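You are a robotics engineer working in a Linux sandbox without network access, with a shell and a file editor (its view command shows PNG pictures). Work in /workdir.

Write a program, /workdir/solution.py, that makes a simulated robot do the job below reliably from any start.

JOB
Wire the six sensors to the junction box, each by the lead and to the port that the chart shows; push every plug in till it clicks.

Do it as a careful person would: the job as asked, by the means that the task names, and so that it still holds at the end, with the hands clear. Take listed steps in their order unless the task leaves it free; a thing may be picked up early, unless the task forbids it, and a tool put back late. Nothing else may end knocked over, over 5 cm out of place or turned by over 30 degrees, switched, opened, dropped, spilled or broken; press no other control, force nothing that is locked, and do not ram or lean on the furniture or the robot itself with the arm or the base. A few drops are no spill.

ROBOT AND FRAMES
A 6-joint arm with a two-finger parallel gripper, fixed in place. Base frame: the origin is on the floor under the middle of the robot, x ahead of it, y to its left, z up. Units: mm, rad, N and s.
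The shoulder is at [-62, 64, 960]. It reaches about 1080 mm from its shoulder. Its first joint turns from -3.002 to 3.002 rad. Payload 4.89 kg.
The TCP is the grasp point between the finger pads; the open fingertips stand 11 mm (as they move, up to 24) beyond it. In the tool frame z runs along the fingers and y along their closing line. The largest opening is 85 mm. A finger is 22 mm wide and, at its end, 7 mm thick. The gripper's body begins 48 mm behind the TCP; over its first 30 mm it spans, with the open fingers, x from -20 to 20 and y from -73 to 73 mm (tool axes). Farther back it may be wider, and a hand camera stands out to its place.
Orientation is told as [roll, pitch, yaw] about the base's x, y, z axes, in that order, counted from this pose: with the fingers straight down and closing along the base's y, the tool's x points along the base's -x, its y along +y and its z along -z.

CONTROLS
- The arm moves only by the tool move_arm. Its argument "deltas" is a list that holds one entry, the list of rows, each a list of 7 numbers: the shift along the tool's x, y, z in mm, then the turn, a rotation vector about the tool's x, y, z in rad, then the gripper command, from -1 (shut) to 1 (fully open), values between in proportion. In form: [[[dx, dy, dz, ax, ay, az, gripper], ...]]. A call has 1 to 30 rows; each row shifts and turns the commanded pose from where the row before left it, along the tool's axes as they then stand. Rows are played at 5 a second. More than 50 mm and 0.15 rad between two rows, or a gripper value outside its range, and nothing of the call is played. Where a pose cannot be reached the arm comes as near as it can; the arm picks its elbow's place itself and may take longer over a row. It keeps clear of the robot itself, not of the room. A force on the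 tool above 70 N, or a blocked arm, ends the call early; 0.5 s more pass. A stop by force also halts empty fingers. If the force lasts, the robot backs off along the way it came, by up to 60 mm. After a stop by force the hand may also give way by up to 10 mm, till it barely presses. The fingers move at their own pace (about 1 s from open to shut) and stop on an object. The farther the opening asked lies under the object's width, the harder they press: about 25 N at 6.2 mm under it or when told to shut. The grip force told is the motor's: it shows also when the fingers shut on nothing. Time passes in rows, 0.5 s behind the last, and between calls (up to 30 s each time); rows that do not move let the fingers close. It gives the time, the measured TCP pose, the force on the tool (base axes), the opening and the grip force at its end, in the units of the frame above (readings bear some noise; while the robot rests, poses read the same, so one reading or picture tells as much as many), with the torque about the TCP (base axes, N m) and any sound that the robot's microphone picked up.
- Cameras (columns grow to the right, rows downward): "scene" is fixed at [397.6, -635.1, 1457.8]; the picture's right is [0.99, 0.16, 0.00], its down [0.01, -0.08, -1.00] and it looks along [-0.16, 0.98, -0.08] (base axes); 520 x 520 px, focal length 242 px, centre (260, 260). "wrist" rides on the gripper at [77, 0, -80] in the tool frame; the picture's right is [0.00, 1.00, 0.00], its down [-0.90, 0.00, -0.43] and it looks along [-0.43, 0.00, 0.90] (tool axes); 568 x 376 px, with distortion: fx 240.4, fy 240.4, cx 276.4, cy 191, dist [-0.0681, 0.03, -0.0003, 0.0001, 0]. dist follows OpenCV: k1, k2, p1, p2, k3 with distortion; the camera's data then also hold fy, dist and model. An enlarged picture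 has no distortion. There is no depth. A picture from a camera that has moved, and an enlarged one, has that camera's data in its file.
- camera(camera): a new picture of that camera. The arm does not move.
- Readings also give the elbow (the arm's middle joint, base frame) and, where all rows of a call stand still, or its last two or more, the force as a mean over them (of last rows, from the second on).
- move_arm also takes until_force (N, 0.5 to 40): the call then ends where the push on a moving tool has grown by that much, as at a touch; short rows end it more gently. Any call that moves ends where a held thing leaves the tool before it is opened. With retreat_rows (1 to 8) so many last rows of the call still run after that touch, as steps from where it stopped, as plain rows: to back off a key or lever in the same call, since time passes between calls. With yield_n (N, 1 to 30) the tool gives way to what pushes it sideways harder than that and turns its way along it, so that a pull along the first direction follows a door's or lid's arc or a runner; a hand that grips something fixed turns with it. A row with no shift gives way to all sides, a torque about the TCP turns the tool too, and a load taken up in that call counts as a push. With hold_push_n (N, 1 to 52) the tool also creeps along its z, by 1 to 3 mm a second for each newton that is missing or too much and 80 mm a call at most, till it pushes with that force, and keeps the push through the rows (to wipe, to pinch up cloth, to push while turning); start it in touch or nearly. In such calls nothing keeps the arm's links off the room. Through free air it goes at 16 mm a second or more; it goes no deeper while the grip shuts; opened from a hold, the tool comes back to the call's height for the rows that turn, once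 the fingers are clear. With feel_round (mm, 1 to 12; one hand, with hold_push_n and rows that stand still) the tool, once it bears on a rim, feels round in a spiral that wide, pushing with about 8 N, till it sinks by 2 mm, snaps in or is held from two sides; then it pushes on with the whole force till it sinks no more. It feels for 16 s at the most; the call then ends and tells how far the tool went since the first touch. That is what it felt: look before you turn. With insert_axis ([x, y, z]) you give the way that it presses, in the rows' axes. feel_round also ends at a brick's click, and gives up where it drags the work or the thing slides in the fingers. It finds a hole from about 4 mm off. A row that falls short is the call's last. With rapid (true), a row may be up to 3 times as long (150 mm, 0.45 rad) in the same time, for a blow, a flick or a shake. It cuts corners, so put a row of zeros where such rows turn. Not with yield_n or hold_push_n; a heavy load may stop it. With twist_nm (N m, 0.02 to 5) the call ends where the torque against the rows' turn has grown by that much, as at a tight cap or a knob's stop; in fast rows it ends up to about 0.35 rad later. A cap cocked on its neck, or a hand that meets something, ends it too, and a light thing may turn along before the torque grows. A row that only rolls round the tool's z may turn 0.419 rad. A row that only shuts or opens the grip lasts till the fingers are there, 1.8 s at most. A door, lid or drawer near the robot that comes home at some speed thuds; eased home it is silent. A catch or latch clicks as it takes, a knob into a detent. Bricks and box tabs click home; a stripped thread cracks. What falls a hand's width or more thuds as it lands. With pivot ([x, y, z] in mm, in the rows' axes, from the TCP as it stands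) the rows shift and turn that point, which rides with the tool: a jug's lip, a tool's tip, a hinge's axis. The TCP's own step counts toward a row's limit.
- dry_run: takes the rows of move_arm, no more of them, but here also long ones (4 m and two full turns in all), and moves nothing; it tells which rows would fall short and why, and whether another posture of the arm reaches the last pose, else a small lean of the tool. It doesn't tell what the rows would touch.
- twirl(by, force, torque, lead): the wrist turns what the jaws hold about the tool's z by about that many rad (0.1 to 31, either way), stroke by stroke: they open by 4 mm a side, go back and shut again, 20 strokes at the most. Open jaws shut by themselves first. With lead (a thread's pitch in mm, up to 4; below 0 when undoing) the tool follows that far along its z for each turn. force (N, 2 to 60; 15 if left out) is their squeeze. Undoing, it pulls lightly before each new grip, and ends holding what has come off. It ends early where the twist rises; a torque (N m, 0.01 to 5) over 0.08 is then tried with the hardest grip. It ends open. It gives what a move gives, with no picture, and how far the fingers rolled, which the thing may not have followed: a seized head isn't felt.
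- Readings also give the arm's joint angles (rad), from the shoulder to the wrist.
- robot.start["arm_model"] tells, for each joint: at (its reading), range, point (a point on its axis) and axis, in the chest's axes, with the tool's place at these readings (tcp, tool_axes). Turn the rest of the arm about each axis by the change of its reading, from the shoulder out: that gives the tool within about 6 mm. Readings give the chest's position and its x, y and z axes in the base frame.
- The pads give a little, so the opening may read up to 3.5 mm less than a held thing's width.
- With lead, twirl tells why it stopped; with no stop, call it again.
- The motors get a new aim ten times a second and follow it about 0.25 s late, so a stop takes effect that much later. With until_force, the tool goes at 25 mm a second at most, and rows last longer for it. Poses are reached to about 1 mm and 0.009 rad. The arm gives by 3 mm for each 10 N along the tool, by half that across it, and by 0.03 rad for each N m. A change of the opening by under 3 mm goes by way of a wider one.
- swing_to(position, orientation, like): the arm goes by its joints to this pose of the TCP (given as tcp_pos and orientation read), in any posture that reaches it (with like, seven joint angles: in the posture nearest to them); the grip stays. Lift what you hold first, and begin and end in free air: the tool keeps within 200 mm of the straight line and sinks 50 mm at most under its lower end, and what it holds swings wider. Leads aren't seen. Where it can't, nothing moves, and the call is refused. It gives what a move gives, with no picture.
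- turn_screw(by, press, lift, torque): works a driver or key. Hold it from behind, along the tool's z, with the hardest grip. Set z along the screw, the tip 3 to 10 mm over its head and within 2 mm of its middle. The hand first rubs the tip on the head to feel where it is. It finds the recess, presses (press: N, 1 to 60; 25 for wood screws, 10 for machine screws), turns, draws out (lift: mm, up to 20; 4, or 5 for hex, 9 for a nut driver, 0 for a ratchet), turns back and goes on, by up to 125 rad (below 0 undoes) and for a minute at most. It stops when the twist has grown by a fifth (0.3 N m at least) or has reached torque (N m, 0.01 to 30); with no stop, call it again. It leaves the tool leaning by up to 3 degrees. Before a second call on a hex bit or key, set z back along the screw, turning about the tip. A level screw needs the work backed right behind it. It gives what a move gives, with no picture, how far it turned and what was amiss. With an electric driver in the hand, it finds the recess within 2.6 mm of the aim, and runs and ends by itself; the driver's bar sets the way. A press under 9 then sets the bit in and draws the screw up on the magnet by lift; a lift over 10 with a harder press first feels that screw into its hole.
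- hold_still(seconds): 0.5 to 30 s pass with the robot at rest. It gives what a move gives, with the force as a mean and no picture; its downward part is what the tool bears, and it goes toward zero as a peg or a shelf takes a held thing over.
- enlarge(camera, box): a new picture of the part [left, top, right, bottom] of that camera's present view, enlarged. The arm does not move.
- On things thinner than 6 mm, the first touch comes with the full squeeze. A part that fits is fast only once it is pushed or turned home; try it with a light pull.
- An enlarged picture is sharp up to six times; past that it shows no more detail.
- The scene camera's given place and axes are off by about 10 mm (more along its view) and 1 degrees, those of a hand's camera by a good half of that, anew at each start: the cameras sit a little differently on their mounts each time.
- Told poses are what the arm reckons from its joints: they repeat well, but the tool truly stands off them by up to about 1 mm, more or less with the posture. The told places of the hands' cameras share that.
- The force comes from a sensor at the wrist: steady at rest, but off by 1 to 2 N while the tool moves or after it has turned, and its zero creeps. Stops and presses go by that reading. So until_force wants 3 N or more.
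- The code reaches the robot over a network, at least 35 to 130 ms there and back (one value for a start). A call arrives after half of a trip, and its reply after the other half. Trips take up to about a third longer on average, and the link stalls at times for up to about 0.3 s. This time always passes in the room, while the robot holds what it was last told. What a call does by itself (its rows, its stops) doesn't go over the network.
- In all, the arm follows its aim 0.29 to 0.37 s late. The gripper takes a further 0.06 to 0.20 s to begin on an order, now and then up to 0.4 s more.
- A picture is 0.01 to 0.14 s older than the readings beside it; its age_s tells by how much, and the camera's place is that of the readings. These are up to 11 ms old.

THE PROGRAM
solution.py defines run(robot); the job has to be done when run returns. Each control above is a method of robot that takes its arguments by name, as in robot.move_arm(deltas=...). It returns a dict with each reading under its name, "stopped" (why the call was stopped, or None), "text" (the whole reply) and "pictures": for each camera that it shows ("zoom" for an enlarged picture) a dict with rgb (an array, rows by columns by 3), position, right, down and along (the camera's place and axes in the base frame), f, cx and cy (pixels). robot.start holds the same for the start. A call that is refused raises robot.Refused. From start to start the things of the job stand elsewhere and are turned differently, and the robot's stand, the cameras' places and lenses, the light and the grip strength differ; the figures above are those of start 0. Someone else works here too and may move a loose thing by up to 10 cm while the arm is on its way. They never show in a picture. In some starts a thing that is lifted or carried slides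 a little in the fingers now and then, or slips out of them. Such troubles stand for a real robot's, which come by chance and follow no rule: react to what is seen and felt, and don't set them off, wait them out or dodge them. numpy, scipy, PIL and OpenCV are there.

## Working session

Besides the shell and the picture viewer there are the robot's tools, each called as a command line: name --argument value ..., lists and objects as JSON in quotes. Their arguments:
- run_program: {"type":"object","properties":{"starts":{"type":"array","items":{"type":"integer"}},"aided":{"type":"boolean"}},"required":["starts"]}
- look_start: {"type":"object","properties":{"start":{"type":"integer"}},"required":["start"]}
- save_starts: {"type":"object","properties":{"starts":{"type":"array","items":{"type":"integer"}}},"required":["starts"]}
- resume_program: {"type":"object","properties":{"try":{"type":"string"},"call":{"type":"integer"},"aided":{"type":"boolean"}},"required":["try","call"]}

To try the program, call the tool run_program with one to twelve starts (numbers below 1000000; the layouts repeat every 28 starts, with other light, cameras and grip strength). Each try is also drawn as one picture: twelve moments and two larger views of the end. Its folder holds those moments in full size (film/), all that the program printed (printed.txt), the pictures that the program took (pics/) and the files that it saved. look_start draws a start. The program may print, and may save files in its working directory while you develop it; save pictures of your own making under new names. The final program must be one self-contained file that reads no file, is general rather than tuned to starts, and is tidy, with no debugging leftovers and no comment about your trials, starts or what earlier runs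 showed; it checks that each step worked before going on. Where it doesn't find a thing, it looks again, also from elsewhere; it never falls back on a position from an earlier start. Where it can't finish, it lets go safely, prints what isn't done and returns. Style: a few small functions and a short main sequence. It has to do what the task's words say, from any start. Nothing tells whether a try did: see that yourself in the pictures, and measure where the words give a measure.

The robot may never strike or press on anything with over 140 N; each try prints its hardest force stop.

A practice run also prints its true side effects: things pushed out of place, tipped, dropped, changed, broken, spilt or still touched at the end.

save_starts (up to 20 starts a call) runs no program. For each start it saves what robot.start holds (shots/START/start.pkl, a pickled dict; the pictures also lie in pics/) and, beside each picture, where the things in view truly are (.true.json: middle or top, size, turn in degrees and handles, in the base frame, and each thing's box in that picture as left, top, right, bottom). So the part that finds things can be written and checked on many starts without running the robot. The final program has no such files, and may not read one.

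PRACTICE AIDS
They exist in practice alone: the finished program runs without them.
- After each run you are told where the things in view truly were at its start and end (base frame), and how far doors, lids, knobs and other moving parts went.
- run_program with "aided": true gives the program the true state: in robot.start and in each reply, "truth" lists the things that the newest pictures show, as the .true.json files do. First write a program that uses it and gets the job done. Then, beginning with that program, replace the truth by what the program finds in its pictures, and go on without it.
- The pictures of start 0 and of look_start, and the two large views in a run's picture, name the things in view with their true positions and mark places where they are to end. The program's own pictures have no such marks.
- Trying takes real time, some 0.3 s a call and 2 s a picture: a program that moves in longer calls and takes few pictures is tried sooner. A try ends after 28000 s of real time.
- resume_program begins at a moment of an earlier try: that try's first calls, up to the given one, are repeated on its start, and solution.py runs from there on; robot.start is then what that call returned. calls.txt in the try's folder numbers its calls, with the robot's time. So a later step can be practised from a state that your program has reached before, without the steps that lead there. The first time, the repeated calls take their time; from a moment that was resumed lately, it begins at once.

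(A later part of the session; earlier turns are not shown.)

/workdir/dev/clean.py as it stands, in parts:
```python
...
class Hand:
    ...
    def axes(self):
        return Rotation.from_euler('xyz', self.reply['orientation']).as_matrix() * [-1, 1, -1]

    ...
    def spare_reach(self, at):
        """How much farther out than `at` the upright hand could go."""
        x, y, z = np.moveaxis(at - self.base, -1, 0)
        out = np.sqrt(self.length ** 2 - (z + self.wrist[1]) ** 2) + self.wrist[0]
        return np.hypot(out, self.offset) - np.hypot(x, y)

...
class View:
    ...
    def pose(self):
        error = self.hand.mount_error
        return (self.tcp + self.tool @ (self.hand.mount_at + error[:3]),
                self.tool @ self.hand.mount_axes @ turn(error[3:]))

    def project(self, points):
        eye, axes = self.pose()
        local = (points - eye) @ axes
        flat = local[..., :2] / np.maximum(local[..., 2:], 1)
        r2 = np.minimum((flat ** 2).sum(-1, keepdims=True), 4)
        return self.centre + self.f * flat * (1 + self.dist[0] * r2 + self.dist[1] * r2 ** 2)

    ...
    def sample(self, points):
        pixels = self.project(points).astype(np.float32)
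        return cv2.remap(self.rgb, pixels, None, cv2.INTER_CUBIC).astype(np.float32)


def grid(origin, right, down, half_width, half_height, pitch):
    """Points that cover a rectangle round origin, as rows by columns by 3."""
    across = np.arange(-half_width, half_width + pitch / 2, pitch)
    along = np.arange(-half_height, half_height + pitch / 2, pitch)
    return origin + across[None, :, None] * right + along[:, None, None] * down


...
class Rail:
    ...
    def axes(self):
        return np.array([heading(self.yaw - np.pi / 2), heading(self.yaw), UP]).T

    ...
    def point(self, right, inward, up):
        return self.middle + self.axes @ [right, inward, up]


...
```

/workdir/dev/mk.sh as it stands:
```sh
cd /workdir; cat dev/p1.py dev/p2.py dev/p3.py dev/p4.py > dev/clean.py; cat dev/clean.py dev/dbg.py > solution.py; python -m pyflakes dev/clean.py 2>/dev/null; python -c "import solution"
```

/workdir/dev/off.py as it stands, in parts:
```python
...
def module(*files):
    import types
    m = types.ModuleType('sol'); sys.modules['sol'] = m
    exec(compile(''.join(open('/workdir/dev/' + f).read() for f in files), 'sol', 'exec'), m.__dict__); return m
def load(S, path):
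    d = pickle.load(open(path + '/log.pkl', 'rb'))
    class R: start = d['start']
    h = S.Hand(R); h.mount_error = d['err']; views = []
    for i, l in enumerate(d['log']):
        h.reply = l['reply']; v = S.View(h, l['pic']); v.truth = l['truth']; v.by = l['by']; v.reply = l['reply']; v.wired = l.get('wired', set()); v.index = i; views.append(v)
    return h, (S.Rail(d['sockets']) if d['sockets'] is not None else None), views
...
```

```bash
cd /workdir
cut -c1-220 runs/009_start11/events.txt
```

```text
[v12 t34] chart 0.91 {'red': (0, 5), 'yellow': (1, 3), 'blue': (2, 6), 'green': (9, 4), 'white': (10, 8), 'purple': (11, 7)}
[v16 t40] choose . -> white[ -51. -119.]/84 s1.08 10 gap 85.2
[v17 t54] pick white[ -51. -119.]/84 s1.08 -> 23.00 gap 13.2
[v17 t76] carry 10 23.00 -> True gap 13.2
[v18 t83]      push_home [235.2 -14.2  23. ] F [ 0.7 -1.5  0. ] gap 13.2 snap stopped in row 30: the force on the tool changed by as much as was ask 
[v18 t83] push_home  -> True gap 13.2
[v22 t92] choose . -> white[-44. -67.]/81 s1.17 8 gap 22.4
[v22 t103]      tug [ 29.3 -84.4 -20.7] F [-0.2 -0.3 -0.2] gap 20.4  stopped in row 17: the force on the tool changed by as much as was ask 
[v22 t118] tug . white[-44. -67.]/81 s1.17 -> True gap 21.6
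[v26 t125] choose . -> white[ -21. -218.]/100 s1.17 8 gap 21.6
[v27 t139] pick white[ -21. -218.]/100 s1.17 -> 18.90 gap 14.0
[v27 t156] carry 8 18.90 -> True gap 14.0
[v28 t163]      push_home [100.1 -14.4  19.3] F [-0.5 -0.7 -0.4] gap 14.0 snap stopped in row 30: the force on the tool changed by as much as was ask 
[v28 t163] push_home  -> True gap 14.0
[v32 t172] choose . -> yellow[ 77. -92.]/-68 s1.12 1 gap 22.4
[v33 t185] pick yellow[ 77. -92.]/-68 s1.12 -> 18.00 gap 13.2
[v33 t209] carry 1 18.00 -> True gap 13.2
[v34 t216]      push_home [-234.6  -14.3   18. ] F [ 0.1 -0.9 -0.2] gap 13.2 snap stopped in row 30: the force on the tool changed by as much as was ask 
[v34 t216] push_home  -> True gap 13.2
[v38 t225] choose . -> yellow[-119. -123.]/-78 s1.15 3 gap 22.0
[v39 t239] pick yellow[-119. -123.]/-78 s1.15 -> 18.30 gap 14.0
[v39 t251] carry 3 18.30 -> True gap 13.6
[v40 t258]      push_home [-99.9 -14.5  18.4] F [ 0.5 -1.  -0.9] gap 13.6 snap stopped in row 30: the force on the tool changed by as much as was ask 
[v40 t258] push_home  -> True gap 13.6
[v44 t267] choose . -> blue[-187. -247.]/-82 s1.17 6 gap 22.4
[v45 t281] pick blue[-187. -247.]/-82 s1.17 -> 18.10 gap 13.2
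[v45 t301] carry 6 18.10 -> True gap 13.2
[v46 t308]      push_home [ 20.3 -14.5  18.4] F [-0.2 -1.3  0.3] gap 13.2 snap stopped in row 30: the force on the tool changed by as much as was ask 
[v46 t308] push_home  -> True gap 13.2
[v50 t317] choose . -> blue[-194. -198.]/-80 s0.93 2 gap 22.0
[v50 t328]      tug [-234.3 -210.4  -16.7] F [-0.7 -0.5  1.6] gap 19.6  stopped in row 15: the force on the tool changed by as much as was ask 
[v50 t340] tug . blue[-194. -198.]/-80 s0.93 -> True gap 22.0
[v54 t346] choose . -> blue[-246. -147.]/-16 s1.14 2 gap 22.0
[v55 t360] pick blue[-246. -147.]/-16 s1.14 -> 17.60 gap 13.2
[v55 t374] carry 2 17.60 -> True gap 13.2
[v56 t381]      push_home [-174.8  -14.3   17.5] F [ 0.1 -1.3 -0.5] gap 13.2 snap stopped in row 30: the force on the tool changed by as much as was ask 
[v56 t381] push_home  -> True gap 13.2
[v60 t389] choose . -> green[-325.  -77.]/83 s1.22 4 gap 22.0
[v61 t403] pick green[-325.  -77.]/83 s1.22 -> 22.90 gap 13.6
[v61 t425] carry 4 22.90 -> True gap 13.2
[v62 t431]      push_home [-59.8 -14.3  22.9] F [-0.9 -1.1 -1.1] gap 13.2 snap stopped in row 30: the force on the tool changed by as much as was ask 
[v62 t431] push_home  -> True gap 13.2
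[v66 t441] choose . -> green[-297.  -41.]/73 s1.20 9 gap 22.4
[v66 t452]      tug [ -79.9 -102.3  -20.5] F [-0.3  0.1  1. ] gap 19.6  stopped in row 16: the force on the tool changed by as much as was ask 
[v66 t459]      tug [-142.3 -119.    -3.1] F [2.  0.5 0.4] gap 3.6  stopped in row 2: the force on the tool changed by as much as was aske 
[v66 t464] tug . green[-297.  -41.]/73 s1.20 -> True gap 22.4
[v70 t470] choose . -> green[-339.  -43.]/78 s1.20 9 gap 22.4
[v70 t480]      tug [-140.5  -84.6  -15.3] F [0.6 0.7 2.2] gap 20.4  stopped in row 16: the force on the tool changed by as much as was ask 
[v70 t485]      tug [-146.3  -95.2    2.9] F [ 2.2  1.3 -0.4] gap 2.8  stopped in row 1: the force on the tool changed by as much as was aske 
[v70 t491] tug . green[-339.  -43.]/78 s1.20 -> True gap 22.0
[v74 t497] choose . -> green[-338.  -44.]/78 s1.20 9 gap 22.0
[v74 t509]      tug [-133.2  -92.   -14.8] F [0.3 1.3 1.6] gap 20.0  stopped in row 16: the force on the tool changed by as much as was ask 
[v74 t514]      tug [-141.3  -99.7    3.3] F [1.1 1.7 0. ] gap 2.8  stopped in row 1: the force on the tool changed by as much as was aske 
[v74 t520] tug . green[-338.  -44.]/78 s1.20 -> True gap 22.0
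[v78 t527] choose . -> green[-335.  -44.]/83 s1.21 9 gap 22.0
[v78 t538]      tug [-139.3  -91.1  -13.4] F [1.  0.9 1.3] gap 20.0  stopped in row 15: the force on the tool changed by as much as was ask 
[v78 t547]      tug [-146.5  -98.6    4.2] F [1.8 1.8 0.3] gap 3.6  stopped in row 1: the force on the tool changed by as much as was aske 
[v78 t552] tug . green[-335.  -44.]/83 s1.21 -> True gap 21.6
[v82 t558] choose . -> green[-335.  -44.]/82 s1.21 9 gap 21.6
[v82 t569]      tug [-138.9  -94.4  -13.5] F [-0.4  1.1  2. ] gap 19.6  stopped in row 15: the force on the tool changed by as much as was ask 
[v82 t574]      tug [-147.8 -104.3    4.3] F [2.5 2.  0.9] gap 2.8  stopped in row 1: the force on the tool changed by as much as was aske 
[v82 t580] tug . green[-335.  -44.]/82 s1.21 -> True gap 21.6
[v86 t586] choose . -> green[-334.  -44.]/80 s1.19 9 gap 21.6
[v86 t597]      tug [-137.9  -97.2  -13.6] F [0.3 0.9 3.3] gap 19.6  stopped in row 15: the force on the tool changed by as much as was ask 
[v86 t602]      tug [-149.9 -109.9    5. ] F [1.2 0.8 0.1] gap 2.4  stopped in row 1: the force on the tool changed by as much as was aske 
[v86 t603]      tug [-151.3 -110.4   -7.7] F [-0.1  1.3  1.5] gap 2.4 pop None 
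[v86 t607] tug . green[-334.  -44.]/80 s1.19 -> True gap 22.4
[v90 t613] choose . -> green[-337.  -44.]/79 s1.20 9 gap 22.4
[v90 t624]      tug [-209.   -75.7  -16.7] F [-0.4  0.8  2.7] gap 20.4  stopped in row 16: the force on the tool changed by as much as was ask 
[v90 t641] tug . green[-337.  -44.]/79 s1.20 -> True gap 22.0
[v94 t648] choose . -> green[-337.  -44.]/81 s1.20 9 gap 22.0
[v94 t659]      tug [-119.6 -104.6  -20.6] F [ 0.2 -0.3  0.7] gap 20.0  stopped in row 17: the force on the tool changed by as much as was ask 
[v94 t664]      tug [-116.5 -108.1   -2.2] F [0.6 1.2 0. ] gap 3.6  stopped in row 1: the force on the tool changed by as much as was aske 
[v94 t669] tug . green[-337.  -44.]/81 s1.20 -> True gap 22.4
[v98 t675] choose . -> green[-336.  -44.]/78 s1.21 9 gap 22.4
[v98 t686]      tug [-152.9 -105.9  -16.8] F [-0.1  0.   1.6] gap 19.6  stopped in row 16: the force on the tool changed by as much as was ask 
[v98 t691]      tug [-164.7 -116.2    1.6] F [0.3 2.4 0.2] gap 3.6  stopped in row 1: the force on the tool changed by as much as was aske 
[v98 t697] tug . green[-336.  -44.]/78 s1.21 -> True gap 22.4
[v102 t703] choose . -> green[-334.  -43.]/75 s1.19 9 gap 22.4
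[v102 t714]      tug [-112.4 -122.   -20.7] F [-0.5 -0.1  0.3] gap 20.4  stopped in row 17: the force on the tool changed by as much as was ask 
[v102 t726] tug . green[-334.  -43.]/75 s1.19 -> True gap 21.6
[v106 t733] choose . -> green[-316.  -53.]/57 s1.19 9 gap 21.6
[v106 t745]      tug [-279.2  -76.2  -20.5] F [-0.3 -0.2  0.2] gap 19.6  stopped in row 17: the force on the tool changed by as much as was ask 
[v106 t757] tug . green[-316.  -53.]/57 s1.19 -> True gap 22.0
[v110 t764] choose . -> green[ -54. -135.]/-27 s1.17 9 gap 22.0
[v111 t777] pick green[ -54. -135.]/-27 s1.17 -> 18.50 gap 14.0
[v111 t796] carry 9 18.50 -> True gap 14.0
[v112 t803]      push_home [175.6 -14.7  19. ] F [-0.  -0.8  0. ] gap 14.0 snap stopped in row 30: the force on the tool changed by as much as was ask 
[v112 t803] push_home  -> True gap 14.0
[v116 t812] choose . -> purple[189. -67.]/80 s1.11 7 gap 22.4
[v116 t824]      tug [264.2 -80.6 -20.6] F [ 0.5 -0.4  0.2] gap 20.4  stopped in row 17: the force on the tool changed by as much as was ask 
[v116 t841] tug . purple[189. -67.]/80 s1.11 -> True gap 22.4
[v120 t848] choose . -> purple[ 235. -165.]/80 s1.19 11 gap 22.4
[v121 t862] pick purple[ 235. -165.]/80 s1.19 -> 17.40 gap 13.2
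[v121 t876] carry 11 17.40 -> True gap 13.6
[v122 t883]      push_home [295.7 -14.8  17.8] F [ 0.9 -1.  -0.3] gap 13.2 snap stopped in row 30: the force on the tool changed by as much as was ask 
[v122 t883] push_home  -> True gap 13.2
[v126 t892] choose . -> purple[ 242. -238.]/123 s1.19 7 gap 22.0
[v127 t910] pick purple[ 242. -238.]/123 s1.19 -> 18.60 gap 14.0
[v127 t921]      carry [ 106.6 -154.9   50.5] F [-4.4 -0.7  5.5] gap 14.0  stopped in row 24: the force on the tool changed by as much as was ask 
[v127 t921] carry 7 18.60 -> False gap 14.0
```

View /workdir/runs/009_start0/film.png

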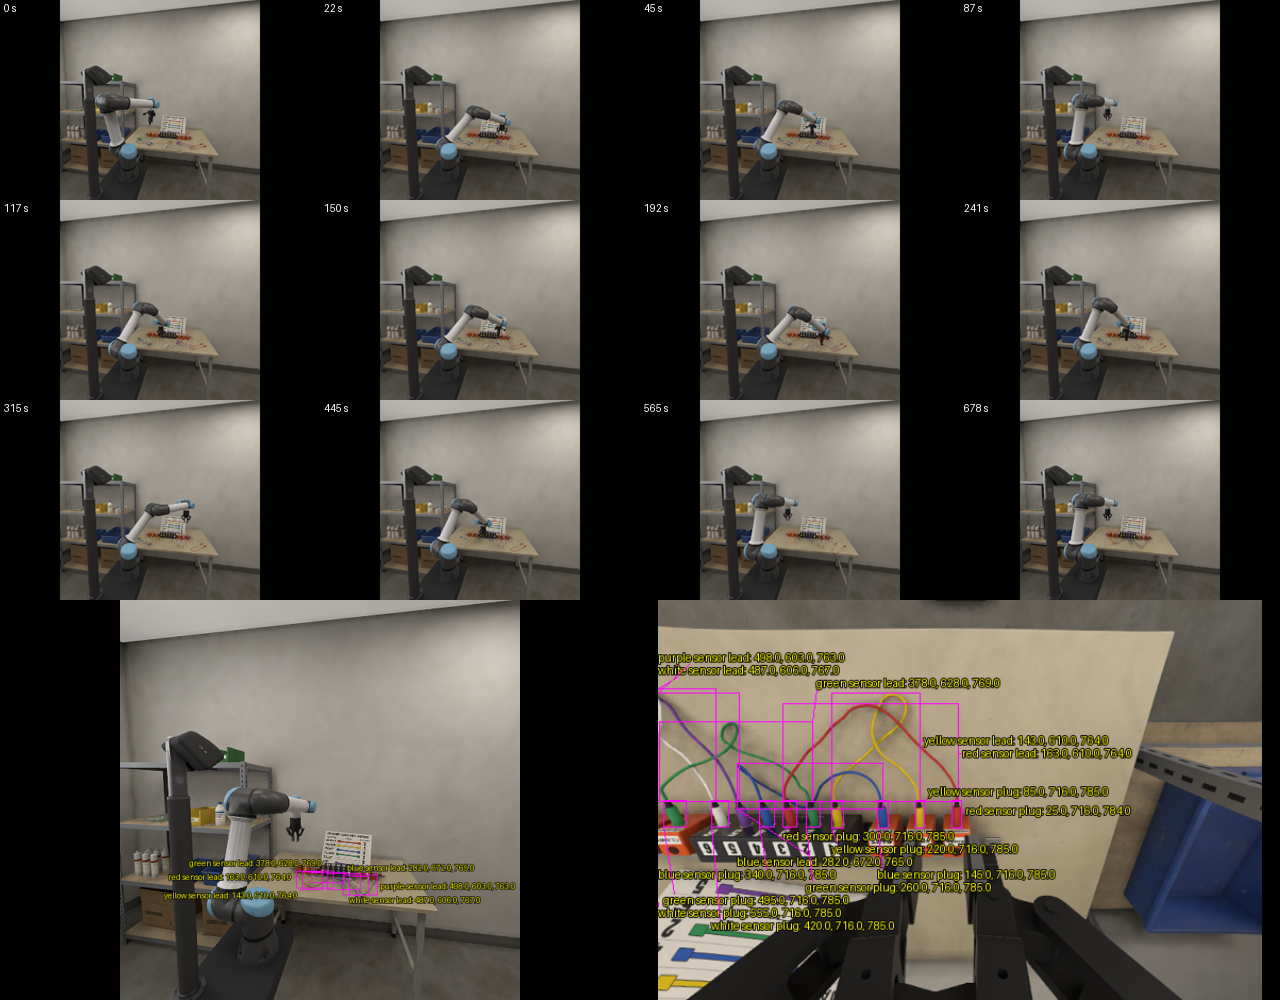

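```bash
cd /workdir && cat > dev/sv.py <<'E'
# usage: sv.py run cols scale v1 v2 ...   (v = view count at 'choose'; or 'all')
import sys; sys.path.insert(0,'dev')
from off import *
import cv2
S = module('clean.py')
h, rail, V = load(S, sys.argv[1]); cols, sc = int(sys.argv[2]), float(sys.argv[3])
ends = [v.index + 1 for v in V if v.by[0] == 'survey' or v.by[1] == 'survey'][3::4]
want = ends if sys.argv[4] == 'all' else [int(a) for a in sys.argv[4:]]
ims = []
for e in want:
    P = S.grid(np.r_[rail.point(0,-130,0)[:2], rail.table+7], rail.axes[:,0], -rail.axes[:,1], 520, 190, 1/sc)
    im = np.zeros(P.shape, np.uint8); near = np.full(P.shape[:2], 1e9)
    for v in V[e-4:e]:
        px = v.project(P); ok = (px > 1).all(-1) & (px < np.array(v.rgb.shape[1::-1]) - 2).all(-1)
        d = np.linalg.norm(P - v.pose()[0], axis=-1); b = ok & (d < near)
        im[b] = np.clip(v.sample(P), 0, 255)[b]; near[b] = d[b]
    im = im[..., ::-1].copy(); cv2.putText(im, 'v%d' % e, (4, 16), 0, .6, (0,255,255), 2); ims.append(im)
while len(ims) % cols: ims.append(ims[0]*0)
cv2.imwrite('o.png', np.vstack([np.hstack(ims[i:i+cols]) for i in range(0, len(ims), cols)]))
E
python dev/sv.py runs/009_start11 2 .85 26 44 50 60 66 70 90 110 116 126
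```

```text
(no output)
```

View /workdir/o.png

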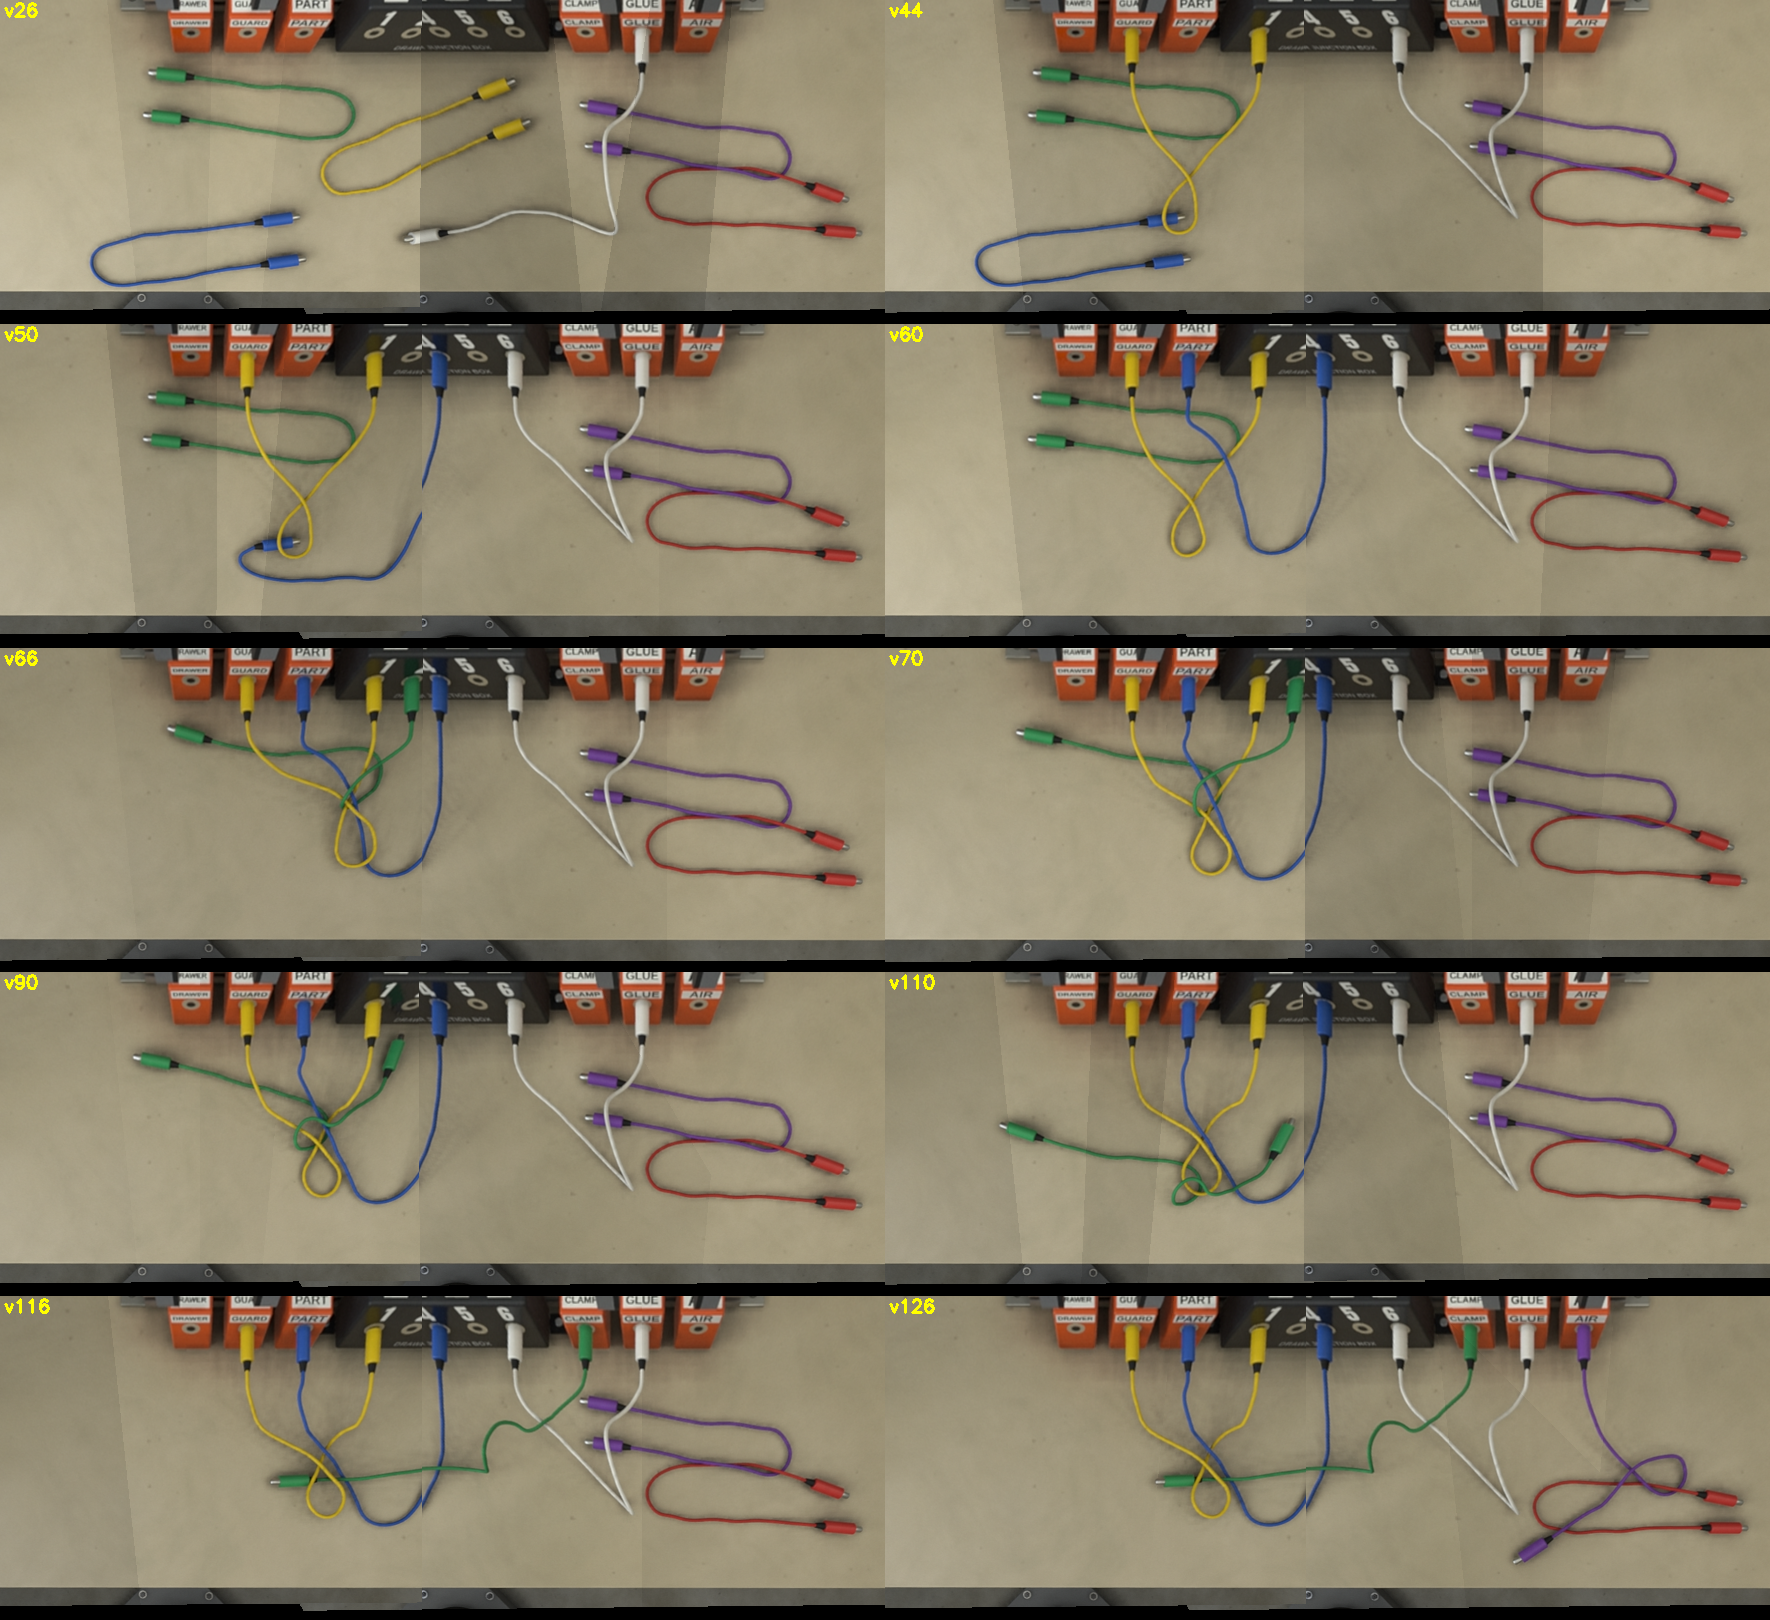

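```bash
cd /workdir && tail -16 runs/009_start11/calls.txt | cut -c1-260; ls runs/009_start11/film; cut -c1-150 runs/009_start0/events.txt | grep -v "push_home\|carry.*True"; python dev/sv.py runs/009_start0 2 .8 all; python - <<'E'
import sys; sys.path.insert(0,'/workdir/dev')
from off import *
S = module('clean.py')
h, rail, V = load(S, '/workdir/runs/009_start11')
print(h.base, h.offset, h.length, h.wrist)
for z in (765, 900, 1100, 1200, 1250, 1300): print(z, h.spare_reach(np.array([h.base[0],h.base[1],z])))
E
```

```text
450 908.2 s move_arm
451 909.6 s move_arm
452 913.5 s move_arm
453 921.0 s move_arm
454 922.4 s move_arm
455 929.9 s move_arm
456 933.6 s move_arm
457 935.3 s move_arm
458 936.8 s move_arm
459 943.5 s move_arm
460 944.6 s move_arm
461 944.7 s enlarge
462 944.8 s enlarge
463 948.3 s move_arm
464 948.4 s enlarge
465 948.5 s enlarge
00_0s.png
01_34s.png
02_58s.png
03_103s.png
04_163s.png
05_216s.png
06_313s.png
07_389s.png
08_555s.png
09_766s.png
10_851s.png
11_949s.png
[v12 t33] chart 0.95 {'red': (0, 5), 'yellow': (1, 3), 'blue': (2, 6), 'green': (9, 4), 'white': (10, 8), 'purple': (11, 7)}
[v16 t39] choose . -> yellow[  64. -119.]/-73 s1.10 1 gap 85.3
[v17 t53] pick yellow[  64. -119.]/-73 s1.10 -> 17.78 gap 13.2
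[v22 t91] choose . -> yellow[ -32. -128.]/-89 s1.19 3 gap 22.1
[v23 t104] pick yellow[ -32. -128.]/-89 s1.19 -> 17.78 gap 14.1
[v28 t134] choose . -> purple[155. -80.]/70 s1.16 11 gap 22.5
[v29 t147] pick purple[155. -80.]/70 s1.16 -> 18.18 gap 13.2
[v34 t178] choose . -> purple[ 197. -143.]/67 s1.18 7 gap 22.1
[v35 t192] pick purple[ 197. -143.]/67 s1.18 -> 18.28 gap 13.2
[v40 t224] choose . -> white[  -8. -192.]/69 s1.17 8 gap 22.1
[v41 t237] pick white[  -8. -192.]/69 s1.17 -> 18.28 gap 14.1
[v46 t268] choose . -> white[ -27. -239.]/79 s1.15 10 gap 22.5
[v47 t281] pick white[ -27. -239.]/79 s1.15 -> 17.98 gap 14.1
[v52 t318] choose . -> blue[-237. -222.]/-121 s1.17 2 gap 22.5
[v53 t332] pick blue[-237. -222.]/-121 s1.17 -> 17.58 gap 13.2
[v58 t363] choose . -> blue[-202. -187.]/-37 s1.15 6 gap 22.1
[v59 t376] pick blue[-202. -187.]/-37 s1.15 -> 22.78 gap 13.7
[v64 t412] choose . -> green[-410. -119.]/125 s1.21 4 gap 22.5
[v65 t426] pick green[-410. -119.]/125 s1.21 -> 17.88 gap 13.2
[v70 t466] choose . -> green[-394.  -38.]/54 s1.15 9 gap 22.1
[v71 t480] pick green[-394.  -38.]/54 s1.15 -> 19.28 gap 14.1
[v76 t529] choose . -> red[468. -86.]/-50 s1.13 0 gap 21.6
[v76 t556] tug . red[468. -86.]/-50 s1.13 -> True gap 22.1
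[v80 t562] choose . -> red[391. -89.]/-34 s1.15 0 gap 22.1
[v81 t577] pick red[391. -89.]/-34 s1.15 -> 18.18 gap 13.2
tcp_pos: [23.9, 718.1, 801.7]
orientation: [0.007, 0.044, 1.576]
wrist_force: [0.3, -2.6, -1.5]
mean force: [-0.19, -8.23, -0.06]
moment: [0.03, 0.01, 0.0]
finger_gap: 13.2
grip_force: 24.8
joint angles: [1.433, 0.759, 0.0, 1.408, 2.122, 1.569, -0.143]
elbow: [93.1, 291.0, 1268.0]
joints allow a turn about the tool's z of: [3.142, -2.793]
the tool went since the first touch: [1.2, 10
[v86 t636] choose . -> red[   2. -183.]/-77 s1.06 5 gap 22.1
[v87 t649] pick red[   2. -183.]/-77 s1.06 -> 17.58 gap 13.2
[ 60.2   0.  959.9] 133.99968 816.9992261567154 (np.float64(141.35199903795345), np.float64(242.10294480324322))
765 966.322435866528
900 947.3004438708485
1100 873.77436117875
1200 812.005913584183
1250 772.9332634950142
1300 726.9815067990181
```

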